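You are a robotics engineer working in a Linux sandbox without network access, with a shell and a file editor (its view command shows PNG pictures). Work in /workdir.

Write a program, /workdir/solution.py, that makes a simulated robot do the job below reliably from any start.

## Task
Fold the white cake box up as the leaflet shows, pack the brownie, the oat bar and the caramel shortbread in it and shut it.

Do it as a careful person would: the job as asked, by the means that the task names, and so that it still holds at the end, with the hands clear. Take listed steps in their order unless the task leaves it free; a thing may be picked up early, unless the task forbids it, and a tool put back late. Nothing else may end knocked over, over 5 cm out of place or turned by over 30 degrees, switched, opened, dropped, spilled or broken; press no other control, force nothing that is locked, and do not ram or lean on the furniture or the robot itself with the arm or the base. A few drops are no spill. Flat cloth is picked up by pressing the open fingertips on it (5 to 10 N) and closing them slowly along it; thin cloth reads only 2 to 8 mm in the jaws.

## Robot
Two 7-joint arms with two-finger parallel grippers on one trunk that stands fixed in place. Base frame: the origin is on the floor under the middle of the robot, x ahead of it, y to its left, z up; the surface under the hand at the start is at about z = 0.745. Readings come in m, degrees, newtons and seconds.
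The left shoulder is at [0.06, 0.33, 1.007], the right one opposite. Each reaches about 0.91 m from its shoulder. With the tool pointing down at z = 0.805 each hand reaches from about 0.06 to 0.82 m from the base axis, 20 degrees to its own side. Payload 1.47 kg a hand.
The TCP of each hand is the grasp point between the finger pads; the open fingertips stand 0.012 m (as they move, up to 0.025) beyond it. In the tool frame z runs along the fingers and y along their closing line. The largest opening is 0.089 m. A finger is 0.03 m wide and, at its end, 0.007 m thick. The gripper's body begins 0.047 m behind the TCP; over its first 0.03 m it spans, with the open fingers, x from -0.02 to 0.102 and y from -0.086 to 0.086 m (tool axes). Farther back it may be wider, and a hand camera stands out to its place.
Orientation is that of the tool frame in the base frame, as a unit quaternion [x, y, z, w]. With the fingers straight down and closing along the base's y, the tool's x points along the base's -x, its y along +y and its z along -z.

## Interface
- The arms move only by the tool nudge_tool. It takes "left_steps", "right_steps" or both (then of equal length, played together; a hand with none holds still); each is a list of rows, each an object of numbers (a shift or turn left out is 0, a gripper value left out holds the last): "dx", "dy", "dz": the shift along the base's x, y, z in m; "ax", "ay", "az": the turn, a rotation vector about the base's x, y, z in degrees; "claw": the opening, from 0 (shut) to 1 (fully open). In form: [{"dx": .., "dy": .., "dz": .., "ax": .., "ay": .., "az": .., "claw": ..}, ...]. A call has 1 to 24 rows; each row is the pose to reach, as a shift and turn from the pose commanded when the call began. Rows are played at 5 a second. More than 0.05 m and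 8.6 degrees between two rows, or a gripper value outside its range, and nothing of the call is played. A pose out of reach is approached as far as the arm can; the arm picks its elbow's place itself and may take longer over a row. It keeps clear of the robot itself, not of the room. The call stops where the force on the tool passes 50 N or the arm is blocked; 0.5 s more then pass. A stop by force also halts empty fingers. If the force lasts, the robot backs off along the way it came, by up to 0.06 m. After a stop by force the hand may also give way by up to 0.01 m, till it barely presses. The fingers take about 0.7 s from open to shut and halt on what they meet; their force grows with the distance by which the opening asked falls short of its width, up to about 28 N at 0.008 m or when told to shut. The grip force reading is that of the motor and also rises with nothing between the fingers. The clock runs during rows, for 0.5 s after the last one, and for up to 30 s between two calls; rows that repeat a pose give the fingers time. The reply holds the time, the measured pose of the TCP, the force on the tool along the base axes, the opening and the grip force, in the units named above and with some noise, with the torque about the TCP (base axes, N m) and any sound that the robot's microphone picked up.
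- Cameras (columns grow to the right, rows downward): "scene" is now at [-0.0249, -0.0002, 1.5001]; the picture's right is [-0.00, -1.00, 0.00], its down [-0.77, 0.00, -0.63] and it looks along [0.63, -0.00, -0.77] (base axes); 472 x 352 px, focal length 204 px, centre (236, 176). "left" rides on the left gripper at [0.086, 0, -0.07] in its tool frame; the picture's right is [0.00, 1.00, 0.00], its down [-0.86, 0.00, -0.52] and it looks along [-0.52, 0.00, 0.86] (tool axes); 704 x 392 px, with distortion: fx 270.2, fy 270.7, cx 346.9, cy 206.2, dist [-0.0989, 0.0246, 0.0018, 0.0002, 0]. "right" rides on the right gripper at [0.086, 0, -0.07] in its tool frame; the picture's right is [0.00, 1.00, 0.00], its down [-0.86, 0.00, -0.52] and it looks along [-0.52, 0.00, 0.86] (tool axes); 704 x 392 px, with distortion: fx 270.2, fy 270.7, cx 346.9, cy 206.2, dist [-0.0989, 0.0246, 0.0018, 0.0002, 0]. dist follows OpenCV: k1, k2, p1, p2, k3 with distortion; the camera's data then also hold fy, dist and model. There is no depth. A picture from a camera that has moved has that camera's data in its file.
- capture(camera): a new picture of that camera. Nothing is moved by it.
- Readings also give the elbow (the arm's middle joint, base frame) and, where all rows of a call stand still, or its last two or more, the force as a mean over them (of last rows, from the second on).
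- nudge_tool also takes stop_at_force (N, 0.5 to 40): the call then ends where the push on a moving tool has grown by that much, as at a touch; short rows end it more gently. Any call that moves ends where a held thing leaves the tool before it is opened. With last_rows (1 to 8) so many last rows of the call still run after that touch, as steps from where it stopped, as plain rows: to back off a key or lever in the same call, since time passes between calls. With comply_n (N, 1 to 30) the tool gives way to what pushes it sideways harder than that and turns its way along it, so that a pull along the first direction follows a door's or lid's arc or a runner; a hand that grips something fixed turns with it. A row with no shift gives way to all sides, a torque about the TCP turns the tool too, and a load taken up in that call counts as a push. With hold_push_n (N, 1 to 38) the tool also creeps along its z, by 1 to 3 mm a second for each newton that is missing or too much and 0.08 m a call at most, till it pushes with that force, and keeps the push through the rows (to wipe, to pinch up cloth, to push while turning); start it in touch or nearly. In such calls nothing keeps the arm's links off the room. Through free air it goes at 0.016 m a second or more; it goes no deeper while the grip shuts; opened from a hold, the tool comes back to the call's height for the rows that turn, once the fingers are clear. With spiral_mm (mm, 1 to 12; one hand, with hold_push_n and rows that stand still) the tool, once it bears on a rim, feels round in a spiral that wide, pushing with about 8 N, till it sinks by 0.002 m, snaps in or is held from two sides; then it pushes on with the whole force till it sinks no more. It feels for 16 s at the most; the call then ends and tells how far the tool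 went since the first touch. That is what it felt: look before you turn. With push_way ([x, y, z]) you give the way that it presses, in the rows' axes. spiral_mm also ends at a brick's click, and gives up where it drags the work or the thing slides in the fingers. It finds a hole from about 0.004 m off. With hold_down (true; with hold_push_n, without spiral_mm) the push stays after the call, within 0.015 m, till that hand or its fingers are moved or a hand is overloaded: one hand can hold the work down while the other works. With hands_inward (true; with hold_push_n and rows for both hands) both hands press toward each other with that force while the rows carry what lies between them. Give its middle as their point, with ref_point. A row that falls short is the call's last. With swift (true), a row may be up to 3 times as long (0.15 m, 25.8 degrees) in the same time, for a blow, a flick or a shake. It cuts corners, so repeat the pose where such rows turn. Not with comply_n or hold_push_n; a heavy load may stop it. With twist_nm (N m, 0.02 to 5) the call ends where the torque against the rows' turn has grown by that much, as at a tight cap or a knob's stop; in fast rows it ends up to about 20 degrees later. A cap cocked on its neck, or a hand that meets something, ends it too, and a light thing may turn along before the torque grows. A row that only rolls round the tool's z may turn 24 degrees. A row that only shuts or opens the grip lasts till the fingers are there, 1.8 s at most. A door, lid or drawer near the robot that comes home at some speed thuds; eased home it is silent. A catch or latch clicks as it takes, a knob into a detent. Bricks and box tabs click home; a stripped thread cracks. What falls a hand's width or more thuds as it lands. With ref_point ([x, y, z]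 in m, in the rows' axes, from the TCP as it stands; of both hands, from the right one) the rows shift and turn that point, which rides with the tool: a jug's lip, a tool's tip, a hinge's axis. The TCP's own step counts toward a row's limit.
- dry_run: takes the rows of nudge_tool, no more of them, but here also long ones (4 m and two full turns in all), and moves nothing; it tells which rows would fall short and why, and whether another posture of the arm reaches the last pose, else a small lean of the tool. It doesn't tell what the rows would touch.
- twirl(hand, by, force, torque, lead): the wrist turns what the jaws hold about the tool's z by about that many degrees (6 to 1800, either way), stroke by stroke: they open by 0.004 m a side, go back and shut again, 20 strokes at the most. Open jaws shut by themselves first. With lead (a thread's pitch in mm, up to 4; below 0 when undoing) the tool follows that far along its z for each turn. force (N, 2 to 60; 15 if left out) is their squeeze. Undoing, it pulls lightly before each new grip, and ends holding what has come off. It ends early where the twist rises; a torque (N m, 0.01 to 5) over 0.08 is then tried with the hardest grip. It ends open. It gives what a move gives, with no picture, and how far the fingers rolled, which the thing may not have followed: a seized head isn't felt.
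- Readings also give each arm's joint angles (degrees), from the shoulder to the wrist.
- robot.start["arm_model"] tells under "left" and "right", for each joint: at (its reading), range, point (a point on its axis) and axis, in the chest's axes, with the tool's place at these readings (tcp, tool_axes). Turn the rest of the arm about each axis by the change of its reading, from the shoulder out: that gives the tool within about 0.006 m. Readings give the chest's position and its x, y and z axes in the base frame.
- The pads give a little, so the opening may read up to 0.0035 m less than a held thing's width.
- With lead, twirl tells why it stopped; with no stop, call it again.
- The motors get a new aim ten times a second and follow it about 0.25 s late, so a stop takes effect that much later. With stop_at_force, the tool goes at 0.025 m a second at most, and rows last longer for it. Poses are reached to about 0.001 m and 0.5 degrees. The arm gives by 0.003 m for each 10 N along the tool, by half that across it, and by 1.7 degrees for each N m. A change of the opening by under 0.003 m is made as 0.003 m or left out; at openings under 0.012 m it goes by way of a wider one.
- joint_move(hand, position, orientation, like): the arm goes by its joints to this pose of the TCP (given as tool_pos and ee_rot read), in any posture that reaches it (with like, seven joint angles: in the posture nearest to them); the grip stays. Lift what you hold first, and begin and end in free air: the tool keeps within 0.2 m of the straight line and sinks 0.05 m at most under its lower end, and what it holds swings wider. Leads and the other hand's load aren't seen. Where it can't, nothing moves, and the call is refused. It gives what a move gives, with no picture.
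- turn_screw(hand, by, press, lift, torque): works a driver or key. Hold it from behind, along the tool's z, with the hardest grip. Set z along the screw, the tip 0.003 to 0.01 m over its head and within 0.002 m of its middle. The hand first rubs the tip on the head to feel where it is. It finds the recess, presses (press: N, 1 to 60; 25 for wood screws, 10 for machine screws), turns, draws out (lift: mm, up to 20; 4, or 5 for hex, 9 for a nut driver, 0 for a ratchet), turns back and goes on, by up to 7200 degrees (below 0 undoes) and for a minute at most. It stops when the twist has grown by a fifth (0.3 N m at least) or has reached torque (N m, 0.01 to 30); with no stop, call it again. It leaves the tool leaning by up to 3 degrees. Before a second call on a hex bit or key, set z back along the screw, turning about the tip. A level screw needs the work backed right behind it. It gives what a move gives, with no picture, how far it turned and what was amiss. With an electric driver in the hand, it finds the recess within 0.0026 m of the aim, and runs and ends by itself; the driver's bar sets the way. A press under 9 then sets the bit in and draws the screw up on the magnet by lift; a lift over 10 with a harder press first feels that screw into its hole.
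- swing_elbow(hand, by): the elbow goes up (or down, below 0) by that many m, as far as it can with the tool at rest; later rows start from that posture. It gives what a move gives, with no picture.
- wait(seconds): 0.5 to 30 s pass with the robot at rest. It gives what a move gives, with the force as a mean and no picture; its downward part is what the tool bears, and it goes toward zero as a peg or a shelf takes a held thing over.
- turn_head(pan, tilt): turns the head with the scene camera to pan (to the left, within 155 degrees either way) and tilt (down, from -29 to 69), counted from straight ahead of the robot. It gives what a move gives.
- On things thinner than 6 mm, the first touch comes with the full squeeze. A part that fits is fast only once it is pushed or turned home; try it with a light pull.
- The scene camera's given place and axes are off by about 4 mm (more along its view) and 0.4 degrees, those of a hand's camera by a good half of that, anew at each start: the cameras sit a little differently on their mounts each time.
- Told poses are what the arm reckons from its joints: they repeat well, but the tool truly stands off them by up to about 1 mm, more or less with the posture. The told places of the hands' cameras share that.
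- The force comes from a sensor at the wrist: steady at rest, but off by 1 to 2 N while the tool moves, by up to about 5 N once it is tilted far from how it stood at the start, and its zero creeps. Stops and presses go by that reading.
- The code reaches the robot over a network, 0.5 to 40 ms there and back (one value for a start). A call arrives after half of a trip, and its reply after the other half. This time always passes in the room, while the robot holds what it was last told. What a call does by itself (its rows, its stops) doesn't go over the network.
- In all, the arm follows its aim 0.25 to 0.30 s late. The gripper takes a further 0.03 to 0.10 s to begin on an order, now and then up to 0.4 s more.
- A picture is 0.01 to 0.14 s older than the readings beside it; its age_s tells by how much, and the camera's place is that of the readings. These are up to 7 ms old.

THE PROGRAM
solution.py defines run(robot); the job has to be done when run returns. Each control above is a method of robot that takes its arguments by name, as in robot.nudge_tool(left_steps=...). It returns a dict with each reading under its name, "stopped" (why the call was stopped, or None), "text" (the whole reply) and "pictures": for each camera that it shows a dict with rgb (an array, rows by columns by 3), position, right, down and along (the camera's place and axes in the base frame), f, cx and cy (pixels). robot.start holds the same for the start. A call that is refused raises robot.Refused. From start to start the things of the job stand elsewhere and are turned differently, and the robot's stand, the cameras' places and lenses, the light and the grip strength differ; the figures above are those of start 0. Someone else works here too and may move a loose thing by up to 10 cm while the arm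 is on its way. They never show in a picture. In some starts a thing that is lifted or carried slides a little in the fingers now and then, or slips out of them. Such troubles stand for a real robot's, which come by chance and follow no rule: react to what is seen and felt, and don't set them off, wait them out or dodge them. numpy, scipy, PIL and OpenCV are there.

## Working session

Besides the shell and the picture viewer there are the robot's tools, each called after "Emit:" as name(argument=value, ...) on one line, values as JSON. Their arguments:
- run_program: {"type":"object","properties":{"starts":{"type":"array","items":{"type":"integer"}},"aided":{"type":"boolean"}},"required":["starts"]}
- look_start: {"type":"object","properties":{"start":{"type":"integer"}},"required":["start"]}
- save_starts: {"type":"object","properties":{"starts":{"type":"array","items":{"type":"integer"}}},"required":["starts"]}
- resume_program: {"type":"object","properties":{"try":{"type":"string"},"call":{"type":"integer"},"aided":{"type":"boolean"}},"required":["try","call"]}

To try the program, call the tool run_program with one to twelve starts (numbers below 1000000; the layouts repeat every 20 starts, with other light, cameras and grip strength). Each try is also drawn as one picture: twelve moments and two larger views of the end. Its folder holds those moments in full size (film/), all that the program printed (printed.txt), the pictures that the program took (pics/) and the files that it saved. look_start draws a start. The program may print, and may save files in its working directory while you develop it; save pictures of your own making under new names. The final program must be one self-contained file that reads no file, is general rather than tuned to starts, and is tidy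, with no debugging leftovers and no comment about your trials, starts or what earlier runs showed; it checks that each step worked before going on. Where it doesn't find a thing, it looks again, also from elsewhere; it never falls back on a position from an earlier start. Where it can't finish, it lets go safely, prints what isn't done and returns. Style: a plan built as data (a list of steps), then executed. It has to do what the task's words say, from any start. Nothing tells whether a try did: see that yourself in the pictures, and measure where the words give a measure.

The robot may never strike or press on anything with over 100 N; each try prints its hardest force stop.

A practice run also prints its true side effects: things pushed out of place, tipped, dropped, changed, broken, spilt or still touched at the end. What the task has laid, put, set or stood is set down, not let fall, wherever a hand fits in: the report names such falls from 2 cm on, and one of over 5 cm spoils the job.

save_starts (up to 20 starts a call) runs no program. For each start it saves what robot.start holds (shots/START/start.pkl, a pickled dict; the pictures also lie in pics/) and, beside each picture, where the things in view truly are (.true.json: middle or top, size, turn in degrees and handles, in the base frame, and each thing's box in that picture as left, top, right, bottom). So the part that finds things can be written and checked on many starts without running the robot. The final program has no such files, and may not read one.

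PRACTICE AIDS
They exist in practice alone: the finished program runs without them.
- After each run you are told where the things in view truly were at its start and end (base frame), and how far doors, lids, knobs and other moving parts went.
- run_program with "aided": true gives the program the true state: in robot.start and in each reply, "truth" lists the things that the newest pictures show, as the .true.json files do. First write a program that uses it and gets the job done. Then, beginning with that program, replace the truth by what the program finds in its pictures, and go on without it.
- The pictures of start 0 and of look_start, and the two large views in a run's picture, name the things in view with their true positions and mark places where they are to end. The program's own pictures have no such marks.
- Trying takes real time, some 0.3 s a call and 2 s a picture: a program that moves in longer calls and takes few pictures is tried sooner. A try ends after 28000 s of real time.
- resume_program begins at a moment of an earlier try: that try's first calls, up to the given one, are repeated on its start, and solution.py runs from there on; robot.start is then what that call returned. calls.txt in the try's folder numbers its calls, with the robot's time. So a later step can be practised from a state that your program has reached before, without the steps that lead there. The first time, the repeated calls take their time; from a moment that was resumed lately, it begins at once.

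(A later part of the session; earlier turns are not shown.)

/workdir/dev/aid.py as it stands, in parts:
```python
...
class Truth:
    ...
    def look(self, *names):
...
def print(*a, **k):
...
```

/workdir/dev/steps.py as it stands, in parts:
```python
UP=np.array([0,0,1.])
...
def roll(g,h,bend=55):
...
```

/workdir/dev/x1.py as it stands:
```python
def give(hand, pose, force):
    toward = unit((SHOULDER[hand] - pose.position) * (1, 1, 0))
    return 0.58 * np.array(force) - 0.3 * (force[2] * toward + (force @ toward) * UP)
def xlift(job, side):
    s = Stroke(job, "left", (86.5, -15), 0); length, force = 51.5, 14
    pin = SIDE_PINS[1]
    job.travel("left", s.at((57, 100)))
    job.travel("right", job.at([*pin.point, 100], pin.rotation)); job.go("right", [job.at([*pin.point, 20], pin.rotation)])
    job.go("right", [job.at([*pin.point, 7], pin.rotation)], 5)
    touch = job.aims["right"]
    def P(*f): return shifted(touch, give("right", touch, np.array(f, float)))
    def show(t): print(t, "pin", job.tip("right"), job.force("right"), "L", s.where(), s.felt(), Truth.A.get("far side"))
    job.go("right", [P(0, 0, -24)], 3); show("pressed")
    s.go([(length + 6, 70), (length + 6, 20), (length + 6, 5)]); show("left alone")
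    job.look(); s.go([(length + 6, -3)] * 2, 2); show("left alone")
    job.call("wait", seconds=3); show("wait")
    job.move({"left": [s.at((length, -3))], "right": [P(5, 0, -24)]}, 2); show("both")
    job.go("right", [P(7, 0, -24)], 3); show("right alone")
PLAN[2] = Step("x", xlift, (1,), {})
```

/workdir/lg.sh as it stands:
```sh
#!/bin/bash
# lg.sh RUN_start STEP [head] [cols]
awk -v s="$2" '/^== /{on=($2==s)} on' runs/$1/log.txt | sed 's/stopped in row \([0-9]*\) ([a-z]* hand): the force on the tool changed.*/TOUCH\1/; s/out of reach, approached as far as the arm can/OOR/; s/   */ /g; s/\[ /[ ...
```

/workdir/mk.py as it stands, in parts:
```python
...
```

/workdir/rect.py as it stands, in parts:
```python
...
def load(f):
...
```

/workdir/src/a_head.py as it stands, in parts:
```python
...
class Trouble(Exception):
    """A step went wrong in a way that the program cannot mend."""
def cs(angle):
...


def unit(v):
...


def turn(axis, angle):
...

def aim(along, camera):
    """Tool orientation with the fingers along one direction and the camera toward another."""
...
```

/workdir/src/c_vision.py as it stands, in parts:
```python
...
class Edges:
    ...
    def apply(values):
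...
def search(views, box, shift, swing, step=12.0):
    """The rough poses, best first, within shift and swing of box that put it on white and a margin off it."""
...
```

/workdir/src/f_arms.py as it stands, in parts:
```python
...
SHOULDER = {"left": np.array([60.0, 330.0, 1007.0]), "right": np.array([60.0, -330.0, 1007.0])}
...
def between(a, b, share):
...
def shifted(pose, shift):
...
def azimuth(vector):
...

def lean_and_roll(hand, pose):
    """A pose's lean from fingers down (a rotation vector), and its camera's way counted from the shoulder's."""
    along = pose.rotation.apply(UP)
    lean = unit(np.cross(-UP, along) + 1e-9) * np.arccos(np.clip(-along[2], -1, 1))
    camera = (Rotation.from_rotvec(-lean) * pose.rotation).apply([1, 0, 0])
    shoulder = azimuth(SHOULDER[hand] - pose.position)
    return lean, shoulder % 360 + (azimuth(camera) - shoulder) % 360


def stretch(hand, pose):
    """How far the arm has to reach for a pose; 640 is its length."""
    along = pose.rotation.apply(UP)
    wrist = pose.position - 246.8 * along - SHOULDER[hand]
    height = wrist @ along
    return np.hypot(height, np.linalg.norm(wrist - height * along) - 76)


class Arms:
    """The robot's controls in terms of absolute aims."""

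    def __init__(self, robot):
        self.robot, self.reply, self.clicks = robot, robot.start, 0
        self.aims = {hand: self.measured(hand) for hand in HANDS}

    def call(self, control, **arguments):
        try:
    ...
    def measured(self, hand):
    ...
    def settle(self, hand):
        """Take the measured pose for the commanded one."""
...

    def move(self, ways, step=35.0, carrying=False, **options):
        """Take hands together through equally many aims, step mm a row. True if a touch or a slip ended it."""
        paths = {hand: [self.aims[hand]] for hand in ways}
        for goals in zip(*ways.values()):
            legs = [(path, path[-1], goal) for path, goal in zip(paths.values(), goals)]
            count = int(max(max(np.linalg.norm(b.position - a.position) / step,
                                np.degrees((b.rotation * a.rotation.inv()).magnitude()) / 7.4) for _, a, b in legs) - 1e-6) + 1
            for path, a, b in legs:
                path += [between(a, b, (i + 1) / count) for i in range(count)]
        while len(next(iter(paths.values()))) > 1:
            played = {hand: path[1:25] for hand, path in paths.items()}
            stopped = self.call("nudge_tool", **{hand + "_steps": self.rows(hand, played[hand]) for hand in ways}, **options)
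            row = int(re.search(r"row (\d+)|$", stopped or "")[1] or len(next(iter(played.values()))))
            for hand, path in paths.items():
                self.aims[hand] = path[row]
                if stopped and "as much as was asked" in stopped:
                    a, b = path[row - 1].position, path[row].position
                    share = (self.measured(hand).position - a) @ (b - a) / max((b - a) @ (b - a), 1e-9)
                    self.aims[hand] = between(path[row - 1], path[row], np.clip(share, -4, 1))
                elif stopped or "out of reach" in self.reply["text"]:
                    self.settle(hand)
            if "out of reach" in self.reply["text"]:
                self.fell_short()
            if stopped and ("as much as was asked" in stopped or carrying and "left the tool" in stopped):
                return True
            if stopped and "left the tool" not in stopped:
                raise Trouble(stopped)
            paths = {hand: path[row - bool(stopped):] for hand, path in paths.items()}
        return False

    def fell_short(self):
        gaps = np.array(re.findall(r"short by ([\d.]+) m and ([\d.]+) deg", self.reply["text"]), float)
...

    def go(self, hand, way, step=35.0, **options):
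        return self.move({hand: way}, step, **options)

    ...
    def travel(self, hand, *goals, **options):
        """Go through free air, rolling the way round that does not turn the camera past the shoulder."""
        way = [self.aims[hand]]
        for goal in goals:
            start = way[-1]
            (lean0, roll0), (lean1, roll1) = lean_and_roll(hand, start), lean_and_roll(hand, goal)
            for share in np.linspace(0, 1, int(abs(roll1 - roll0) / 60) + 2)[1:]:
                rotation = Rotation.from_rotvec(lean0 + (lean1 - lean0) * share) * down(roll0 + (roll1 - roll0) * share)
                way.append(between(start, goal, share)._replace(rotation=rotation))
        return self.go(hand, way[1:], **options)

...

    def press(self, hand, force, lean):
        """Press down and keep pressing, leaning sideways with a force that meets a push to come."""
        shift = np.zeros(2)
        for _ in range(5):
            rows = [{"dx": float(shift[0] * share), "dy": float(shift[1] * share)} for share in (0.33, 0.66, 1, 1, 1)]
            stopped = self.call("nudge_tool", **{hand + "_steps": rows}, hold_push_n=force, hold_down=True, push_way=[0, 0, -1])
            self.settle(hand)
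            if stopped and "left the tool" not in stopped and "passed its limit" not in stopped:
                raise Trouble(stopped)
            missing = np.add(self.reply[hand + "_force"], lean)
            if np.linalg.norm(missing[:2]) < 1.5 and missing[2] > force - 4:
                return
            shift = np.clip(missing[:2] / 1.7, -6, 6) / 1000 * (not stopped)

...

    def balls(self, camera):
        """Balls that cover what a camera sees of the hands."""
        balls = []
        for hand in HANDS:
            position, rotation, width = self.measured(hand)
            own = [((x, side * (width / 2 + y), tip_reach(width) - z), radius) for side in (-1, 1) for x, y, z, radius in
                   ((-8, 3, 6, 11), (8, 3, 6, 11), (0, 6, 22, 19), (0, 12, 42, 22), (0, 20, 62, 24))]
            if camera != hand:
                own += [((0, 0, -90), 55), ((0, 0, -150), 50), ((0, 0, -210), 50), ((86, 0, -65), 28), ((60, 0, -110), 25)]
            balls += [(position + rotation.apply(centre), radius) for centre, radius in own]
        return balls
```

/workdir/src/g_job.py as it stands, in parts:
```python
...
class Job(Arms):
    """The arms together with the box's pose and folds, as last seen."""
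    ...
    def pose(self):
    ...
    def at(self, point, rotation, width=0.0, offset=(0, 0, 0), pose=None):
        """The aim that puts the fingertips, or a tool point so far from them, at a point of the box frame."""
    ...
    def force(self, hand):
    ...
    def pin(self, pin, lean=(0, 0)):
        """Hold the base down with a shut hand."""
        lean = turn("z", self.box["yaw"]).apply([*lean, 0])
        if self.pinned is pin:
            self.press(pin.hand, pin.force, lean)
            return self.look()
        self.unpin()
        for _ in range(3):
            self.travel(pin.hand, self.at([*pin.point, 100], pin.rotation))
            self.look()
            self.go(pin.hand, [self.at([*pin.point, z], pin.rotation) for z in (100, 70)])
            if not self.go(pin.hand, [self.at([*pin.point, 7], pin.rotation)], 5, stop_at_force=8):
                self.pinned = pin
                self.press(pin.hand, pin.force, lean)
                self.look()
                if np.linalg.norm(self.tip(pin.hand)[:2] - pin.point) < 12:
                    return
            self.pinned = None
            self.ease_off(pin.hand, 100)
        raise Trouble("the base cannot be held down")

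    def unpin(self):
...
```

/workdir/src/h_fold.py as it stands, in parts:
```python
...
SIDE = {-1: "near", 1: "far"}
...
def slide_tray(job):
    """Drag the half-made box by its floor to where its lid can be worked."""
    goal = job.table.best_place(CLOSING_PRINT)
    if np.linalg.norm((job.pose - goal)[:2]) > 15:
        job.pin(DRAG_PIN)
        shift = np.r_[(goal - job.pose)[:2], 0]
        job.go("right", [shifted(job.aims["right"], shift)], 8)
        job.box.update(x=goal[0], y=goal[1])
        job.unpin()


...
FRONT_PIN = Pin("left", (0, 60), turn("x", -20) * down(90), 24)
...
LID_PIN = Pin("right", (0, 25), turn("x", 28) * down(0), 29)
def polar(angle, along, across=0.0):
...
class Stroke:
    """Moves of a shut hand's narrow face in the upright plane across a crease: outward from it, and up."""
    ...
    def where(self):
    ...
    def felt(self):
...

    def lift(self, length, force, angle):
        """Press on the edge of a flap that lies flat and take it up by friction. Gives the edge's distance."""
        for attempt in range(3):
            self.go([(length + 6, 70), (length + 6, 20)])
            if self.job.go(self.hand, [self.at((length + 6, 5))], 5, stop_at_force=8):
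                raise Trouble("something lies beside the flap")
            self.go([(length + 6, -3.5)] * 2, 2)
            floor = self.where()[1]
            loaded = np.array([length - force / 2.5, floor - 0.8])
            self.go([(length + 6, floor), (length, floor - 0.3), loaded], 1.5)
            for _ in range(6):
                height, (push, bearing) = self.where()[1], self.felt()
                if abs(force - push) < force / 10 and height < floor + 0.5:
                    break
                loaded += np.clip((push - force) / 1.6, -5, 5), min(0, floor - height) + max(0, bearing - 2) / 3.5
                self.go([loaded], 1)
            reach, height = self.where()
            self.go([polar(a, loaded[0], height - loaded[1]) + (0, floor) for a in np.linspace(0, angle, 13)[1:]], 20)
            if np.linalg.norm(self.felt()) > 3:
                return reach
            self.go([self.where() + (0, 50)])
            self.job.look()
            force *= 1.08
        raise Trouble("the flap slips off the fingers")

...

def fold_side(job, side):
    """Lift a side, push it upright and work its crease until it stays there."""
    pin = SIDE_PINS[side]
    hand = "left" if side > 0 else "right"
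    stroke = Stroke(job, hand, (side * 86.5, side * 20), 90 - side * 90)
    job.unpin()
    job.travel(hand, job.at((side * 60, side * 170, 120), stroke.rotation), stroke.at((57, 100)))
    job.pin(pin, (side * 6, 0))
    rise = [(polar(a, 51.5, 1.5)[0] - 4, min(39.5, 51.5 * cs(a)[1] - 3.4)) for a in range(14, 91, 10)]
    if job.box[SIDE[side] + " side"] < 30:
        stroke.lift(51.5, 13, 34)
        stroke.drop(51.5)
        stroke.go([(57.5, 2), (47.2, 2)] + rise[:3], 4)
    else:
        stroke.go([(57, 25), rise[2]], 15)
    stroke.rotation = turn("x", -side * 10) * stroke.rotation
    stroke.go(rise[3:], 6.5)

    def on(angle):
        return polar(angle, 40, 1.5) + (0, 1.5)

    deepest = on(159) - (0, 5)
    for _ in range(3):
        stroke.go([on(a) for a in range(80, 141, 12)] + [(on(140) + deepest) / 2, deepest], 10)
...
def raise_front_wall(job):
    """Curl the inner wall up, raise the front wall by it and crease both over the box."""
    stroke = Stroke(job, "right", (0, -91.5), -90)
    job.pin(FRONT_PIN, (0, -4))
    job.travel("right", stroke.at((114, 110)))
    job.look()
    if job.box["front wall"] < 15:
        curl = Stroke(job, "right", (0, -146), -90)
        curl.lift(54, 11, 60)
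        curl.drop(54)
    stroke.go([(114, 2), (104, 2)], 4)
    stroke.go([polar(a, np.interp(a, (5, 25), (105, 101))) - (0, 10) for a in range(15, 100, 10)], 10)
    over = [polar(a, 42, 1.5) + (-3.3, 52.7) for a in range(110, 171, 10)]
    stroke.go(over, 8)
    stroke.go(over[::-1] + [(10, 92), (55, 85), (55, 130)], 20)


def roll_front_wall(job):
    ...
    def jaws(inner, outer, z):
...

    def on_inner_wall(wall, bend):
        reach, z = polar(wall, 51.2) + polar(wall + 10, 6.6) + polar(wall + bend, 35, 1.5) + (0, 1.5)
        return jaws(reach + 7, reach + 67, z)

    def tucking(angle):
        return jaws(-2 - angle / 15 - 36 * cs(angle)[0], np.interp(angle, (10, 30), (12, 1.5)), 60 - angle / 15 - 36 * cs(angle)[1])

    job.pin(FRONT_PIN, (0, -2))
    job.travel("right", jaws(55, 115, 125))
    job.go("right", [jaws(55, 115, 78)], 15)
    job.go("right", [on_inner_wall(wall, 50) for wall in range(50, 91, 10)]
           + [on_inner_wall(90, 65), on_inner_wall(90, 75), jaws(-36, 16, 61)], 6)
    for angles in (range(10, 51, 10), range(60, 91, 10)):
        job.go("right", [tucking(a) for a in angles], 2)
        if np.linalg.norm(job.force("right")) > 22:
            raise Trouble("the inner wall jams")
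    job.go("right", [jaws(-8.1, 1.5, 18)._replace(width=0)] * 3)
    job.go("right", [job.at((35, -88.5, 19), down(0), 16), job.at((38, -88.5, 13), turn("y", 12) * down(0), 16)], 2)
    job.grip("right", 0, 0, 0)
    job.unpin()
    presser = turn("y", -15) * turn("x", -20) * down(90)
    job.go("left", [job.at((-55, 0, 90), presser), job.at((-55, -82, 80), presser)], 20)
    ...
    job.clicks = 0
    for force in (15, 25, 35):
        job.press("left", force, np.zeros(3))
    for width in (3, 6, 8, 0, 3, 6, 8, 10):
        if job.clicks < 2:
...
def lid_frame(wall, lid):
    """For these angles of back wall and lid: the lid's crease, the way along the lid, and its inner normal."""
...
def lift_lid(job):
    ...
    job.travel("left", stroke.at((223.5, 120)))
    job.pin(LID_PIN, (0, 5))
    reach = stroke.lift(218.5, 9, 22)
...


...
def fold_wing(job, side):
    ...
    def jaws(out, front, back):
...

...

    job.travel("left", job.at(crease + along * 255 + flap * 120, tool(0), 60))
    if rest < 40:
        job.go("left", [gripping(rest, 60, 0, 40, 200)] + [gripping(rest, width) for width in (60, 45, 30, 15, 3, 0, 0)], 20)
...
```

```bash
cd /workdir; grep -n "^\[" runs/04[78]_start2/printed.txt | cut -c1-200| head -5; cat > kin.py <<'E'
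import pickle,glob,numpy as np
exec(''.join(open(f).read() for f in sorted(glob.glob('src/*.py'))))
from scipy.optimize import least_squares
S=pickle.load(open('shots/0/start.pkl','rb'))
def fk(hand,q):
    m=S['arm_model'][hand]; R=Rotation.identity(); t=np.zeros(3); pts=[]
    for a0,p,ax,a in zip(m['at'],m['point'],m['axis'],q):
        p=np.array(p)*1000; pts.append(R.apply(p)+t); r=turn(unit(np.array(ax)),a-a0); t=t+R.apply(p-r.apply(p)); R=R*r
    o=np.array([0,0,1007.])
    return R.apply(np.array(m['tcp'])*1000)+t+o, R*Rotation.from_matrix(np.array(m['tool_axes']).T), np.array(pts)+o
def ik(hand,pose,q0,fix=None):
    def f(q):
        p,R,_=fk(hand,q); r=np.r_[p-pose.position,(R*pose.rotation.inv()).as_rotvec()*300]
        return np.r_[r,0.003*(q-q0)] if fix is None else np.r_[r,q[fix[0]]-fix[1]]
    s=least_squares(f,q0); return s.x,np.linalg.norm(s.fun[:6])
if __name__=='__main__':
    np.set_printoptions(precision=0,suppress=True,linewidth=200)
    for run in ('056_start0','056_start17'):
        D=pickle.load(open(f'runs/{run}/data.pkl','rb'))
        d=[d for d in D if 'near wing' in d['step']][0]; r=d['reply']; q=np.array(r['left_joint angles']); print(q,fk('left',q)[0],r['left_tool_pos'],r['left_elbow'])
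        job=Job.__new__(Job); job.box=d['box']
        crease,along,normal=lid_frame(job.box['back wall'],job.box['lid']); flap=np.array([-1.,0,0])
        def tool(t): return aim(-cs(t)@np.array([along,flap]),flap)
        def gripping(angle,width=0.0,tilt=14,out=36,up=134):
            tw=turn(np.cross(flap,normal),angle); return job.at(crease+along*up+flap*81.7+tw.apply(flap*out),tw*tool(tilt),width)
        for a in (0,126):
            qq,_=ik('left',gripping(a),q)
            for j3 in list(np.arange(0,-141,-20))+list(np.arange(20,141,20)):
                if j3 in(0,20): q2=qq
                q2,e=ik('left',gripping(a),q2,(2,j3)); print(a,q2,round(e,1),fk('left',q2)[2][3])
        break
E
python3 kin.py
```

```text
runs/048_start2/printed.txt:13:[-115.8, 86.1, 99.7, 113.5, -31.2, 95.7, -175.2]
[-36.  30.  -1.  86.  40.  95. -41.] [552. 506. 955.] [0.5516, 0.5058, 0.9552] [0.2139, 0.4449, 1.235]
0 [ -49.  -10.   -0.  154.   48.   73. -248.] 0.0 [  59.  329. 1305.]
0 [ -29.  -11.  -20.  155.   45.   70. -245.] 0.0 [  44.  342. 1304.]
0 [  -8.  -14.  -40.  155.   41.   67. -242.] 0.0 [  23.  359. 1301.]
0 [  11.  -22.  -60.  156.   33.   61. -235.] 0.0 [ -14.  391. 1289.]
0 [  27.  -49.  -80.  158.    1.   53. -209.] 0.0 [-107.  473. 1208.]
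0 [  31. -108.  -91.  153.  -54.   80. -163.] 2.2 [-152.  519.  916.]
0 [  30. -112.  -93.  154.  -57.   83. -162.] 7.3 [-148.  511.  894.]
0 [ -23. -184. -140.  148.  -78.  144. -139.] 0.0 [101. 383. 717.]
0 [ -69.  -11.   20.  154.   50.   75. -250.] 0.0 [  74.  316. 1304.]
0 [ -89.  -13.   40.  153.   53.   79. -252.] 0.0 [  93.  301. 1301.]
0 [-110.  -20.   60.  153.   57.   86. -256.] 0.0 [ 129.  273. 1291.]
0 [-136.  -65.   77.  149.   73.  126. -272.] 0.8 [ 283.  188. 1144.]
0 [-137.  -61.   79.  149.   73.  122. -272.] 6.2 [ 278.  196. 1160.]
0 [-137.  -55.   81.  148.   71.  118. -271.] 12.5 [ 268.  208. 1181.]
0 [-138.  -42.   84.  147.   68.  107. -268.] 22.8 [ 239.  241. 1227.]
126 [-29.  -1.  -0. 133.  31.  76. -98.] 0.0 [ 103.  354. 1300.]
126 [ -9.  -1. -20. 133.  31.  76. -97.] 0.0 [ 103.  355. 1300.]
126 [ 11.  -1. -40. 133.  31.  76. -97.] 0.0 [ 102.  356. 1300.]
126 [ 31.  -1. -60. 133.  31.  76. -97.] 0.0 [ 101.  358. 1300.]
126 [ 52.  -4. -80. 133.  29.  74. -95.] 0.0 [  94.  370. 1300.]
126 [  70.    3. -100.  133.   34.   78.  -99.] 0.0 [ 111.  342. 1300.]
126 [  91.    1. -120.  133.   32.   77.  -98.] 0.0 [ 106.  350. 1300.]
126 [ 111.    1. -140.  133.   32.   76.  -98.] 0.0 [ 105.  352. 1300.]
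126 [-49.  -1.  20. 133.  32.  76. -98.] 0.0 [ 104.  353. 1300.]
126 [-69.  -1.  40. 133.  32.  76. -98.] 0.0 [ 105.  352. 1300.]
126 [-89.  -1.  60. 133.  32.  77. -98.] 0.0 [ 106.  350. 1300.]
126 [-110.   -3.   80.  133.   34.   78. -100.] 0.0 [ 111.  342. 1300.]
126 [-128.    4.  100.  133.   28.   74.  -95.] 0.0 [  94.  370. 1300.]
126 [-149.    1.  120.  133.   31.   76.  -97.] 0.0 [ 101.  358. 1300.]
126 [-169.    1.  140.  133.   31.   76.  -97.] 0.0 [ 102.  356. 1300.]
```

```bash
cd /workdir
python3 - <<'E'
p='src/f_arms.py'; s=open(p).read()
a=s.index('    def move(self'); b=s.index('    def go(self')
s=s[:a]+'''    def move(self, ways, step=35.0, carrying=False, **options):
        """Take hands together through equally many aims, step mm a row. True if a touch or a slip ended it."""
        stages = [dict(zip(ways, goals)) for goals in zip(*ways.values())]
        while stages:
            stages = in_rows({hand: self.aims[hand] for hand in ways}, stages, step)
            path = [dict(self.aims)] + stages[:24]
            stopped = self.call("nudge_tool", **{hand + "_steps": self.rows(hand, [stage[hand] for stage in path[1:]])
                                                 for hand in ways}, **options) or ""
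            short = re.search(r"as far as the arm can: row (\\d+).*", self.reply["text"])
            ended = short or re.search(r"row (\\d+)", stopped)
            row = int(ended[1]) if ended else len(path) - 1
            touched, slipped = "as much as was asked" in stopped, "left the tool" in stopped
            for hand in ways:
                self.aims[hand] = path[row][hand]
                if touched:
                    a, b = path[row - 1][hand], path[row][hand]
                    way = b.position - a.position
                    share = (self.measured(hand).position - a.position) @ way / max(way @ way, 1e-9)
                    self.aims[hand] = between(a, b, np.clip(share, -4, 1))
                elif stopped or short:
                    self.settle(hand)
            if short and too_short(short[0]):
                raise Trouble("a pose is out of reach")
            if touched or slipped and carrying:
                return True
            if stopped and not slipped:
                raise Trouble(stopped)
            stages = stages[row - slipped:]
        return False

'''+s[b:]
s=s.replace('''class Arms:''','''def give(hand, pose, force):
    """How far an aim has to lie beyond a pose for the tool to push there with this force."""
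    toward = (SHOULDER[hand] - pose.position) * (1, 1, 0) / 600
    return force * np.array([0.58, 0.58, 0.25 + 0.5 * toward @ toward]) - 0.3 * (force[2] * toward + (force @ toward) * UP)


def in_rows(start, stages, step):
    """Stages (each an aim for every hand that moves) with others put between them, close enough for rows."""
    rows = []
    for a, b in zip([start] + stages, stages):
        count = int(max(max(np.linalg.norm(b[hand].position - a[hand].position) / step,
                            np.degrees((b[hand].rotation * a[hand].rotation.inv()).magnitude()) / 7.4) for hand in b) - 1e-6) + 1
        rows += [{hand: between(a[hand], b[hand], (i + 1) / count) for hand in b} for i in range(count)]
    return rows


def too_short(note):
    gaps = np.array(re.findall(r"short by ([\\d.]+) m and ([\\d.]+) deg", note), float)
    return not len(gaps) or (gaps > [0.004, 4]).any()


class Arms:''')
s=s.replace('''            (lean0, roll0), (lean1, roll1) = lean_and_roll(hand, start), lean_and_roll(hand, goal)
''','''            (lean0, roll0), (lean1, roll1) = lean_and_roll(hand, start, wrist), lean_and_roll(hand, goal)
            wrist = 0.0
''').replace('''        way = [self.aims[hand]]
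        for goal in goals:
            start = way[-1]
''','''        way, wrist = [self.aims[hand]], self.reply[hand + "_joint angles"][6] * (1 if hand == "left" else -1)
        for goal in goals:
            start = way[-1]
''')
a=s.index('def lean_and_roll'); b=s.index('def stretch')
s=s[:a]+'''def lean_and_roll(hand, pose, wrist=0.0):
    """A pose's lean from fingers down (a rotation vector), and its camera's way, in the turn that the wrist is in."""
    along = pose.rotation.apply(UP)
    lean = unit(np.cross(-UP, along) + 1e-9) * np.arccos(np.clip(-along[2], -1, 1))
    camera = (Rotation.from_rotvec(-lean) * pose.rotation).apply([1, 0, 0])
    expected = azimuth(pose.position - SHOULDER[hand]) + wrist
    return lean, expected + (azimuth(camera) - expected + 180) % 360 - 180


'''+s[b:]
a=s.index('    def press(self'); b=s.index('    def balls')
s=s[:a]+'''    def press(self, hand, force):
        """Push on what the tool touches with this force, and keep pushing."""
        for _ in range(5):
            missing = np.add(force, self.reply[hand + "_force"])
            if np.linalg.norm(missing) < 2:
                return
            self.go(hand, [shifted(self.aims[hand], give(hand, self.aims[hand], missing))], 3)

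    def ease_off(self, hand, height):
        """End a press and rise."""
        slack = self.aims[hand]._replace(position=self.measured(hand).position)
        self.go(hand, [between(self.aims[hand], slack, share) for share in (0.3, 0.6, 0.8, 1)]
                + [shifted(slack, UP * z) for z in (4, height)])

'''+s[b:]
open(p,'w').write(s)

p='src/g_job.py'; s=open(p).read()
s=s.replace('''        lean = turn("z", self.box["yaw"]).apply([*lean, 0])
        if self.pinned is pin:
            self.press(pin.hand, pin.force, lean)
''','''        force = turn("z", self.box["yaw"]).apply([*lean, -pin.force])
        if self.pinned is pin:
            self.press(pin.hand, force)
''').replace("self.press(pin.hand, pin.force, lean)","self.press(pin.hand, force)").replace('"""Hold the base down with a shut hand."""','"""Hold the base down with a shut hand that leans with a force that meets a push to come."""')
open(p,'w').write(s)

p='src/h_fold.py'; s=open(p).read()
a=s.index('    def lift(self'); b=s.index('def fold_side')
s=s[:a]+'''    def braced(self, points, force, step):
        """Go through points while the hand that holds down leans outward by this much more."""
        job, holder = self.job, self.job.pinned.hand
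        lean = give(holder, job.aims[holder], turn("z", job.box["yaw"]).apply(self.axes[0] * force))
        job.move({self.hand: [self.at(point) for point in points], holder: [shifted(job.aims[holder], lean)] * len(points)}, step)

    def lift(self, length, force, angle):
        """Press on the edge of a flap that lies flat and take it up by friction. Gives the edge's distance."""
        for _ in range(3):
            self.go([(length + 6, 70), (length + 6, 20)])
            if self.job.go(self.hand, [self.at((length + 6, 5))], 5, stop_at_force=8):
                raise Trouble("something lies beside the flap")
            self.go([(length + 6, -2.5), (length - 2, -3)], 2)
            floor, loaded = self.where()[1], np.array([length - 2 - force / 3, -4])
            self.braced([loaded], force / 2, 1.5)
            for _ in range(4):
                push, bearing = self.felt()
                if abs(force - push) < force / 12 and 1 < bearing < 5:
                    break
                loaded += np.clip((push - force) / 1.6, -5, 5), np.clip((bearing - 3) / 2.5, -2, 2)
                self.go([loaded], 1)
            reach = self.where()[0]
            slack = loaded - (reach, floor - 1.5)
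            self.go([polar(a, reach) + (0, floor) + slack * (1 + min(a, 20) / 150, 1) for a in np.linspace(0, angle, 13)], 20)
            if np.linalg.norm(self.felt()) > 3:
                return reach
            self.drop(length, force)
            self.go([(length + 6, 70)])
            self.job.look()
        raise Trouble("the flap slips off the fingers")

    def drop(self, length, force):
        self.braced([(length + 5, self.where()[1] - 6)], -force / 2, 5)


'''+s[b:]
s=s.replace('''    stroke = Stroke(job, hand, (side * 86.5, side * 20), 90 - side * 90)
    job.unpin()
    job.travel(hand, job.at((side * 60, side * 170, 120), stroke.rotation), stroke.at((57, 100)))
    job.pin(pin, (side * 6, 0))
''','''    stroke = Stroke(job, hand, (side * 86.5, pin.point[1]), 90 - side * 90)
    job.unpin()
    job.travel(hand, job.at((side * 60, side * 170, 120), stroke.rotation), stroke.at((57, 100)))
    job.pin(pin, (side * 3, 0))
''')
s=s.replace('''        stroke.lift(51.5, 13, 34)
        stroke.drop(51.5)
        stroke.go([(57.5, 2), (47.2, 2)] + rise[:3], 4)
    else:
        stroke.go([(57, 25), rise[2]], 15)
''','''        stroke.lift(51.5, 14.5, 34)
        stroke.drop(51.5, 14.5)
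    stroke.crease[1] = side * 20
    stroke.go([(57.5, 20), (57.5, 2)], 10)
    stroke.go([(47.2, 2)] + rise[:3], 4)
''')
s=s.replace('if job.box[SIDE[side] + " side"] < 30:','if job.box[SIDE[side] + " side"] < 8:')
s=s.replace('''        curl.lift(54, 11, 60)
        curl.drop(54)''','''        curl.lift(54, 13, 60)
        curl.drop(54, 13)''').replace("job.pin(FRONT_PIN, (0, -4))","job.pin(FRONT_PIN, (0, -3))")
s=s.replace("job.pin(LID_PIN, (0, 5))","job.pin(LID_PIN, (0, 1))")
s=s.replace('''    job.pin(FRONT_PIN, (0, -2))
    job.travel("right", jaws(55, 115, 125))
    job.go("right", [jaws(55, 115, 78)], 15)
''','''    if job.box["front wall"] < 25:
        raise_front_wall(job)
    job.pin(FRONT_PIN, (0, -2))
    job.travel("right", jaws(72, 132, 125))
    job.go("right", [jaws(72, 132, 76)], 15)
''')
s=s.replace('''    job.go("right", [jaws(-8.1, 1.5, 18)._replace(width=0)] * 3)
''','''    job.go("right", [jaws(-8.1, 1.5, 18)._replace(width=0)] * 3)
    if not 5.5 < job.measured("right").width < 16:
        raise Trouble("the jaws do not hold the rolled wall")
''')
s=s.replace('''        job.press("left", force, np.zeros(3))''','''        job.press("left", -UP * force)''')
s=s.replace('''        shift = np.r_[(goal - job.pose)[:2], 0]
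''','''        shift = np.r_[(goal - job.pose)[:2], 0]
''')
s=s.replace('''    job.travel("left", job.at(crease + along * 255 + flap * 120, tool(0), 60))
''','''    rolls = [turn(along, angle) * aim(-along, np.array([1.0, 0, 0])) for angle in range(0, -91 + side * 90, -60)]
    job.travel("left", job.at(crease + along * 255 + (60, 0, 0), rolls[0], 60))
    job.go("left", [job.at(crease + along * 255 + roll.apply([120, 0, 0]) * (1, 0, 0), roll, 60) for roll in rolls])
''')
open(p,'w').write(s)
E
python3 - <<'E'
exec(''.join(open(f).read() for f in sorted(__import__('glob').glob('/workdir/src/*.py'))))
crease,along,normal=lid_frame(27,11)
for side in (1,-1):
    print([ (turn(along, angle) * aim(-along, np.array([1.0, 0, 0]))).apply([1,0,0]).round(2) for angle in range(0, -91 + side * 90, -60)], normal)
E
grep -n "def lift" -A22 dev/steps.py | head -5
```

```text
[array([1., 0., 0.])] [ 0.         -0.61566148  0.78801075]
[array([1., 0., 0.]), array([ 0.5 , -0.53,  0.68]), array([-0.5 , -0.53,  0.68]), array([-1., -0.,  0.])] [ 0.         -0.61566148  0.78801075]
12:def lift(p,L0,N=13,end=34,gap=5,release=True):
13-    p.go([(L0+gap,70),(L0+gap,5)])
14-    p.go([(L0+gap,-3)],step=1.5,stop_at_force=1.5)
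15-    z0=p.meas('')[0][1]
16-    c=np.array([L0-N/3,z0-0.3]); p.go([(L0+gap,z0),c],step=1.5)
```

```bash
cd /workdir; python3 mock.py 480 150 2>&1 | tail -3 | cut -c1-300; python3 mk.py truth tries=2
```

```text
pack the oat bar                         t=1161 low=  80 stretch= 571 gap= 260
pack the caramel shortbread              t=1207 low=  80 stretch= 622 gap= 199
shut the lid                             t=1250 low=  29 stretch= 604 gap= 117
1270 lines
```

Emit:
run_program(starts=[0,17,8], aided=true)

```text
start 0: the program ran to its end; ended at 751 s after 466 calls; force stops 0; side effects: none; picture: runs/061_start0/film.png
truly, at the start (base frame, m): white cake box middle [0.584, 0.096, 0.746], turned 20.0 degrees; brownie middle [0.57, -0.277, 0.765], turned -58.0 degrees; white cake box inside top [0.583, 0.098, 0.748], turned 20.0 degrees; oat bar middle [0.65, -0.235, 0.764], turned -65.0 degrees; caramel shortbread middle [0.73, -0.193, 0.764], turned -60.0 degrees; white cake box left back ear middle [0.439, 0.168, 0.746], turned to 0.0 degrees (shut 90.0, open 0.0); white cake box left side middle [0.478, 0.058, 0.746], turned to 0.0 degrees (shut 90.0, open 0.0); serving slate middle [0.65, -0.235, 0.749], turned -62.0 degrees; white cake box left lid wing middle [0.409, 0.28, 0.746], turned to 0.0 degrees (shut 90.0, open 0.0); white cake box back wall middle [0.544, 0.206, 0.746], turned to -0.0 degrees (shut 90.0, open 0.0); white cake box left front ear middle [0.518, -0.053, 0.746], turned to -0.0 degrees (shut 90.0, open 0.0); white cake box lid middle [0.506, 0.312, 0.746], turned to 0.0 degrees (shut 90.0, open 0.0); white cake box inner wall middle [0.643, -0.068, 0.746], turned to 0.0 degrees (shut 90.0, open 0.0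); white cake box wall top middle [0.633, -0.041, 0.746], turned to -0.0 degrees (shut 90.0, open 0.0); white cake box front wall middle [0.624, -0.014, 0.746], turned to -0.0 degrees (shut 90.0, open 0.0)
truly, at the end (base frame, m): white cake box middle [0.478, 0.145, 0.746], turned 0.0 degrees; brownie middle [0.571, -0.276, 0.765], turned -58.0 degrees; white cake box inside top [0.478, 0.147, 0.748], turned 0.0 degrees; oat bar middle [0.504, 0.116, 0.759], turned 0.0 degrees; caramel shortbread middle [0.508, 0.182, 0.759], turned 90.0 degrees; white cake box lid flap middle [0.477, 0.205, 0.967], turned to 37.0 degrees (shut 90.0, open 0.0); white cake box lid middle [0.477, 0.245, 0.87], turned to 53.0 degrees (shut 90.0, open 0.0); white cake box wall top middle [0.479, 0.057, 0.798], turned to 81.0 degrees (shut 90.0, open 0.0); white cake box left lid wing middle [0.395, 0.224, 0.868], turned to 89.5 degrees (shut 90.0, open 0.0); white cake box right lid wing middle [0.559, 0.225, 0.868], turned to 89.5 degrees (shut 90.0, open 0.0); white cake box front wall middle [0.479, 0.053, 0.772], turned to 89.5 degrees (shut 90.0, open 0.0); serving slate middle [0.65, -0.235, 0.749], turned -62.0 degrees; white cake box back wall middle [0.477, 0.252, 0.767], turned to 52.3 degrees (shut 90.0, open 0.0); white cake box left back ear middle [0.419, 0.235, 0.772], turned to 86.6 degrees (shut 90.0, open 0.0); white cake box right back ear middle [0.536, 0.235, 0.772], turned to 86.6 degrees (shut 90.0, open 0.0); white cake box right side middle [0.565, 0.146, 0.772], turned to 89.1 degrees (shut 90.0, open 0.0)
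truly, parts that move: white cake box left back ear turns from 90 (shut) to 0 (open) degrees: 0 at the start, -78.4 to 156.8 on the way, 86.6 at the end; white cake box left side turns from 90 (shut) to 0 (open) degrees: 0 at the start, -1.3 to 161.2 on the way, 89.1 at the end; white cake box left lid wing turns from 90 (shut) to 0 (open) degrees: 0 at the start, 0 to 172 on the way, 89.5 at the end; white cake box back wall turns from 90 (shut) to 0 (open) degrees: -0 at the start, -0.6 to 90.5 on the way, 52.3 at the end; white cake box left front ear turns from 90 (shut) to 0 (open) degrees: -0 at the start, -78.5 to 156.8 on the way, 89.6 at the end; white cake box lid turns from 90 (shut) to 0 (open) degrees: 0 at the start, -0.3 to 87.4 on the way, 53 at the end; white cake box inner wall turns from 90 (shut) to 0 (open) degrees: 0 at the start, 0 to 126.6 on the way, 98.1 at the end; white cake box wall top turns from 90 (shut) to 0 (open) degrees: -0 at the start, -0 to 83.5 on the way, 81 at the end
fold the near side up: a pose is out of reach
shut the lid: the tuck does not go in
shut the lid: the lid's wings jam
FAILED 19 shut the lid

start 17: the program ran to its end; ended at 729 s after 448 calls; force stops 0; side effects: none; picture: runs/061_start17/film.png
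truly, at the start (base frame, m): white cake box middle [0.475, 0.294, 0.746], turned -2.0 degrees; brownie middle [0.709, -0.081, 0.765], turned 134.0 degrees; white cake box inside top [0.475, 0.295, 0.748], turned -2.0 degrees; oat bar middle [0.64, -0.139, 0.764], turned 127.0 degrees; caramel shortbread middle [0.571, -0.196, 0.764], turned 132.0 degrees; white cake box front wall middle [0.471, 0.176, 0.746], turned to -0.0 degrees (shut 90.0, open 0.0); white cake box left front ear middle [0.359, 0.18, 0.746], turned to -0.0 degrees (shut 90.0, open 0.0); white cake box wall top middle [0.47, 0.148, 0.746], turned to -0.0 degrees (shut 90.0, open 0.0); white cake box inner wall middle [0.469, 0.119, 0.746], turned to 0.0 degrees (shut 90.0, open 0.0); white cake box left side middle [0.362, 0.297, 0.746], turned to 0.0 degrees (shut 90.0, open 0.0); white cake box right front ear middle [0.583, 0.173, 0.746], turned to -0.0 degrees (shut 90.0, open 0.0); serving slate middle [0.64, -0.139, 0.749], turned 130.0 degrees; white cake box right side middle [0.587, 0.29, 0.746], turned to 0.0 degrees (shut 90.0, open 0.0); white cake box back wall middle [0.478, 0.411, 0.746], turned to -0.0 degrees (shut 90.0, open 0.0); white cake box left back ear middle [0.366, 0.414, 0.746], turned to 0.0 degrees (shut 90.0, open 0.0); white cake box right back ear middle [0.59, 0.407, 0.746], turned to 0.0 degrees (shut 90.0, open 0.0)
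truly, at the end (base frame, m): white cake box middle [0.467, 0.16, 0.746], turned 1.0 degrees; brownie middle [0.71, -0.082, 0.765], turned 134.0 degrees; white cake box inside top [0.467, 0.161, 0.748], turned 1.0 degrees; oat bar middle [0.494, 0.129, 0.759], turned -179.0 degrees; caramel shortbread middle [0.497, 0.195, 0.759], turned -89.0 degrees; white cake box lid flap middle [0.466, 0.221, 0.966], turned to 39.9 degrees (shut 90.0, open 0.0); white cake box lid middle [0.465, 0.26, 0.87], turned to 52.9 degrees (shut 90.0, open 0.0); white cake box wall top middle [0.468, 0.071, 0.798], turned to 78.7 degrees (shut 90.0, open 0.0); white cake box left lid wing middle [0.383, 0.239, 0.869], turned to 89.3 degrees (shut 90.0, open 0.0); white cake box right lid wing middle [0.548, 0.241, 0.869], turned to 89.7 degrees (shut 90.0, open 0.0); white cake box front wall middle [0.468, 0.068, 0.772], turned to 89.6 degrees (shut 90.0, open 0.0); white cake box inner wall middle [0.468, 0.075, 0.774], turned to 100.3 degrees (shut 90.0, open 0.0); white cake box right front ear middle [0.526, 0.072, 0.772], turned to 89.6 degrees (shut 90.0, open 0.0); serving slate middle [0.64, -0.139, 0.749], turned 130.0 degrees; white cake box back wall middle [0.465, 0.267, 0.767], turned to 52.1 degrees (shut 90.0, open 0.0); white cake box left back ear middle [0.407, 0.249, 0.772], turned to 86.6 degrees (shut 90.0, open 0.0)
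truly, parts that move: white cake box front wall turns from 90 (shut) to 0 (open) degrees: -0 at the start, -0.1 to 90.6 on the way, 89.6 at the end; white cake box left front ear turns from 90 (shut) to 0 (open) degrees: -0 at the start, -78.9 to 155.9 on the way, 89.6 at the end; white cake box wall top turns from 90 (shut) to 0 (open) degrees: -0 at the start, -0 to 81.2 on the way, 78.7 at the end; white cake box inner wall turns from 90 (shut) to 0 (open) degrees: 0 at the start, 0 to 126.1 on the way, 100.3 at the end; white cake box left side turns from 90 (shut) to 0 (open) degrees: 0 at the start, 0 to 161.4 on the way, 89.1 at the end; white cake box right front ear turns from 90 (shut) to 0 (open) degrees: -0 at the start, -76.2 to 90.5 on the way, 89.6 at the end; white cake box right side turns from 90 (shut) to 0 (open) degrees: 0 at the start, 0 to 160.6 on the way, 89.1 at the end; white cake box back wall turns from 90 (shut) to 0 (open) degrees: -0 at the start, -0.8 to 90.5 on the way, 52.1 at the end
shut the lid: the tuck does not go in
shut the lid: the lid's wings jam
FAILED 19 shut the lid

start 8: the program ran to its end; ended at 759 s after 456 calls; force stops 0; side effects: none; picture: runs/061_start8/film.png
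truly, at the start (base frame, m): white cake box middle [0.456, 0.067, 0.746], turned 45.0 degrees; brownie middle [0.434, -0.2, 0.765], turned -140.0 degrees; white cake box inside top [0.455, 0.068, 0.748], turned 45.0 degrees; oat bar middle [0.487, -0.273, 0.764], turned -147.0 degrees; caramel shortbread middle [0.54, -0.345, 0.764], turned -142.0 degrees; serving slate middle [0.487, -0.273, 0.749], turned -144.0 degrees; white cake box back wall middle [0.374, 0.15, 0.746], turned to -0.0 degrees (shut 90.0, open 0.0); white cake box right side middle [0.536, 0.146, 0.746], turned to -0.0 degrees (shut 90.0, open 0.0); white cake box right back ear middle [0.454, 0.229, 0.746], turned to 0.0 degrees (shut 90.0, open 0.0); white cake box left side middle [0.377, -0.012, 0.746], turned to 0.0 degrees (shut 90.0, open 0.0); white cake box front wall middle [0.539, -0.017, 0.746], turned to -0.0 degrees (shut 90.0, open 0.0); white cake box left back ear middle [0.295, 0.071, 0.746], turned to 0.0 degrees (shut 90.0, open 0.0); white cake box right front ear middle [0.619, 0.062, 0.746], turned to -0.0 degrees (shut 90.0, open 0.0); white cake box wall top middle [0.559, -0.037, 0.746], turned to -0.0 degrees (shut 90.0, open 0.0); white cake box left front ear middle [0.459, -0.095, 0.746], turned to -0.0 degrees (shut 90.0, open 0.0); white cake box lid middle [0.295, 0.23, 0.746], turned to -0.0 degrees (shut 90.0, open 0.0)
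truly, at the end (base frame, m): white cake box middle [0.435, 0.144, 0.746], turned 4.0 degrees; brownie middle [0.435, -0.199, 0.765], turned -140.0 degrees; white cake box inside top [0.435, 0.146, 0.748], turned 4.0 degrees; oat bar middle [0.464, 0.116, 0.759], turned -176.0 degrees; caramel shortbread middle [0.462, 0.183, 0.759], turned -86.0 degrees; white cake box lid flap middle [0.431, 0.203, 0.966], turned to 38.2 degrees (shut 90.0, open 0.0); white cake box lid middle [0.428, 0.243, 0.87], turned to 53.3 degrees (shut 90.0, open 0.0); white cake box wall top middle [0.441, 0.056, 0.798], turned to 78.2 degrees (shut 90.0, open 0.0); white cake box left lid wing middle [0.347, 0.218, 0.868], turned to 89.1 degrees (shut 90.0, open 0.0); white cake box right lid wing middle [0.511, 0.229, 0.868], turned to 89.8 degrees (shut 90.0, open 0.0); white cake box front wall middle [0.441, 0.053, 0.772], turned to 89.6 degrees (shut 90.0, open 0.0); white cake box inner wall middle [0.44, 0.06, 0.774], turned to 100.9 degrees (shut 90.0, open 0.0); serving slate middle [0.487, -0.273, 0.749], turned -144.0 degrees; white cake box right front ear middle [0.498, 0.06, 0.772], turned to 89.6 degrees (shut 90.0, open 0.0); white cake box back wall middle [0.428, 0.251, 0.767], turned to 52.4 degrees (shut 90.0, open 0.0); white cake box left back ear middle [0.371, 0.23, 0.772], turned to 86.6 degrees (shut 90.0, open 0.0)
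truly, parts that move: white cake box back wall turns from 90 (shut) to 0 (open) degrees: -0 at the start, -0.6 to 90.5 on the way, 52.4 at the end; white cake box right side turns from 90 (shut) to 0 (open) degrees: -0 at the start, -0 to 160.6 on the way, 89.1 at the end; white cake box right back ear turns from 90 (shut) to 0 (open) degrees: 0 at the start, -76.3 to 90.5 on the way, 86.6 at the end; white cake box left side turns from 90 (shut) to 0 (open) degrees: 0 at the start, 0 to 161.5 on the way, 89.1 at the end; white cake box front wall turns from 90 (shut) to 0 (open) degrees: -0 at the start, -0.1 to 90.6 on the way, 89.6 at the end; white cake box left back ear turns from 90 (shut) to 0 (open) degrees: 0 at the start, -78.9 to 156 on the way, 86.6 at the end; white cake box right front ear turns from 90 (shut) to 0 (open) degrees: -0 at the start, -76.4 to 90.5 on the way, 89.6 at the end; white cake box wall top turns from 90 (shut) to 0 (open) degrees: -0 at the start, -0 to 80.6 on the way, 78.2 at the end
shut the lid: the tuck does not go in
shut the lid: the lid's wings jam
FAILED 19 shut the lid
```

```bash
cd /workdir; ./lg.sh 061_start0 3 26 220 | grep -B3 -A1 OOR; ./lg.sh 061_start0 16 30 130 | grep -v cakes; ./lg.sh 061_start0 17 30 130 | grep -v cakes | head -12; ./lg.sh 061_start0 19 22
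```

```text
 86 121s L [-0.5 15.4 7.6] F[7.8 -0.7 24. ] j7=73 R [-152. 15.2 -4. ] F[-7.6 -2.6 3.4] j7=-102
 87 123s R [-152. 15.5 -4.6] F[-12.3 -3.4 3.3] j7=-103 nS=-1
 88 124s R [-152. 15.5 -4.6] F[-15.1 -4.4 4.3] j7=-103
 89 126s R [-148.9 15.5 13.7] F[-16.4 -3.1 0.7] j7=-105 nS=20 |[0 1 1] t0 right hand OOR: row 11 (row 11: the arm would meet the other arm; short by 0.005 m and 0.0 degrees)
!!!! fold the near side up: a pose is out of reach
 90 128s R [-134.6 14.6 47.5] F[-0. -0.1 0.7] j7=-100 nS=16 |[0 1 1] t0 right hand OOR: row 4 (row 4: the arm would meet the other arm; short by 0.01 m and 0.0 degrees)
 91 131s L [-16.7 47.3 105.9] F[-0.1 -0.2 0.1] j7=79 |[-8 4 1] t0
== 16 pack the brownie (after call 348)
 349 585s R [121.5 -365.4 190.3] F[-0.1 0.5 0.6] j7=19
 352 586s R [91.1 -432.4 85.6] F[0.6 0.3 0.5] w71.3/0 j7=-16
 355 587s R [91.4 -432.1 54.5] F[0.5 0.6 0.1] w71.3/0 j7=-14
 356 589s R [91.1 -432.2 19.3] F[0.5 0.6 -0.1] w71.3/0 j7=-12
 357 590s R [91.1 -432.3 15.6] F[0.5 0.4 0. ] w55.9/0 j7=-12
 358 592s R [90.6 -432.3 14.4] F[0.5 0.3 -0.4] w52.4/1 j7=-12 stopped in row 4 (right hand): the held thing left the tool; the com
 359 593s R [90.7 -432.3 14.2] F[0.5 0.2 -0.7] w52.0/1 j7=-12
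 360 594s R [90.6 -432.5 16.3] F[0.5 0.4 0.1] w58.0/0 j7=-12
 361 595s R [90.4 -432.4 14.3] F[0.8 0.6 -0.4] w51.5/2 j7=-12 stopped in row 4 (right hand): the held thing left the tool; the com
 362 596s R [90.3 -432.4 14.1] F[0.7 0.3 -0.3] w51.3/1 j7=-12
 363 597s R [90.4 -432.5 16.4] F[0.5 0.2 0. ] w58.0/0 j7=-12
 364 599s R [90.5 -432.5 15.5] F[0.6 0.4 1.4] w49.9/2 j7=-12
 365 600s R [90.5 -432.5 15.8] F[0.7 0.3 0.1] w57.5/0 j7=-12
 366 601s R [90.5 -432.7 27.9] F[0.5 0.5 0. ] w57.5/0 j7=-12
 367 605s R [-44.1 -155.2 76.1] F[0.7 0.4 -0.3] w57.5/0 j7=51
 look [475.5 154.8 0.5]
 371 609s R [-43.6 25.7 43.5] F[0.7 0.4 0.1] w57.5/0 j7=67
 372 612s R [-44.2 26. 10.2] F[0.4 0.3 0. ] w57.5/0 j7=68
 373 613s R [-44.2 26. 10.9] F[0.3 0.4 0.1] w60.7/0 j7=68
 374 614s R [-44.1 26.1 41.1] F[0.2 0.4 -0.1] w60.7/0 j7=68
 375 615s R [-44.4 25.6 110.2] F[-0.1 0.3 -0.7] w60.7/0 j7=66
== 17 pack the oat bar (after call 377)
 378 619s R [120.8 -366.3 190.7] F[0.5 0.5 0.2] j7=19
 381 621s R [170.5 -390.7 84.6] F[0.5 0.6 -0.2] w62.1/0 j7=80
 384 622s R [170.3 -390.9 53.1] F[0.4 0.4 0.1] w62.1/0 j7=80
 385 624s R [171.1 -391.4 18.2] F[0.8 0.2 0.5] w62.1/0 j7=81
 386 625s R [170.9 -391.6 15.1] F[0.4 -0. 0.2] w47.1/0 j7=81
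 387 627s R [171. -391.7 14.8] F[0.4 0.3 0.1] w43.7/3 j7=81 stopped in row 4 (right hand): the held thing left the tool; the comma
 388 628s R [171. -391.7 14.8] F[0.4 0.4 -0.1] w43.7/3 j7=81
 389 629s R [170.7 -391.8 27.1] F[0.4 0.6 -0.9] w43.7/3 j7=81
 390 633s R [26.4 -155.3 74.3] F[0.6 0.6 -1.3] w43.7/3 j7=49
 look [475.5 154.8 0.5]
 394 636s R [26. -29.7 41.7] F[0.8 0.6 -0.3] w43.7/3 j7=59
== 19 shut the lid (after call 427)
 428 679s L [0.1 348.9 231.7] F[0.2 -0.3 0.1] j7=-25
 429 683s R [0.5 -129.6 100. ] F[0.2 0.8 0.1] j7=0
 look [475.5 154.8 0.5]
 433 685s R [0.2 -98.7 31.3] F[0. 0.6 0.1] j7=-4
 434 689s L [-0.5 286.1 81.1] F[-0. -0.5 1. ] j7=-33
 435 696s L [-0.6 129.3 101. ] F[-0. -0.2 0.4] j7=-23 nBE=87 BW=62 lid=21 fBE=87 |[0 -1 1] t0
 436 700s L [0.3 60.7 64.9] F[-0.2 0.6 3.4] j7=-8 nBE=90 BW=90 lid=69 fBE=90 |[0 -2 1] t0
 437 702s R [-0.5 -135.7 109.9] F[0.6 0.2 0.2] j7=-4 |[0 -2 1] t0
 look [475.7 152.8 0.6] lid=68.9 T=49.2
 441 705s R [-0.1 -75.8 75.6] F[-0. -2.5 0.3] j7=-4 T=106
 442 706s L [0.9 61.5 63.8] F[-4.4 6. 14.3] j7=-5 T=109 |[1 -1 1] t0
 443 708s R [-0.5 -109.9 89.8] F[0.6 0.6 0.2] j7=-5 lid=79 T=57 |[0 -2 1] t0
 444 710s R [0.4 -68.6 100.3] F[0.7 0.3 0.6] j7=36 |[0 -2 1] t0
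 445 713s R [0.2 -68.6 61.7] F[0.4 -0.2 2.8] j7=36 lid=87 T=21 |[0 -2 1] t0 TOUCH16
!!!! shut the lid: the tuck does not go in
 446 716s L [-0.2 95.8 171.4] F[0.1 -0.4 -0.3] j7=0 |[0 -2 1] t0
 447 719s R [-0.4 -106.6 172.6] F[0.2 0.5 -0.2] j7=27 BW=52 lid=52 T=37 fBE=87 |[0 -2 1] t0
 look [475.8 150.9 0.7] BW=51.8 lid=52.1
 451 721s L [-0. 348.6 230. ] F[0.1 -1.7 0.5] j7=-21 nBE=87
 452 723s R [0.4 -130.1 100.3] F[0.1 0.5 0. ] j7=-15
 look [475.7 150.8 0.7]
```

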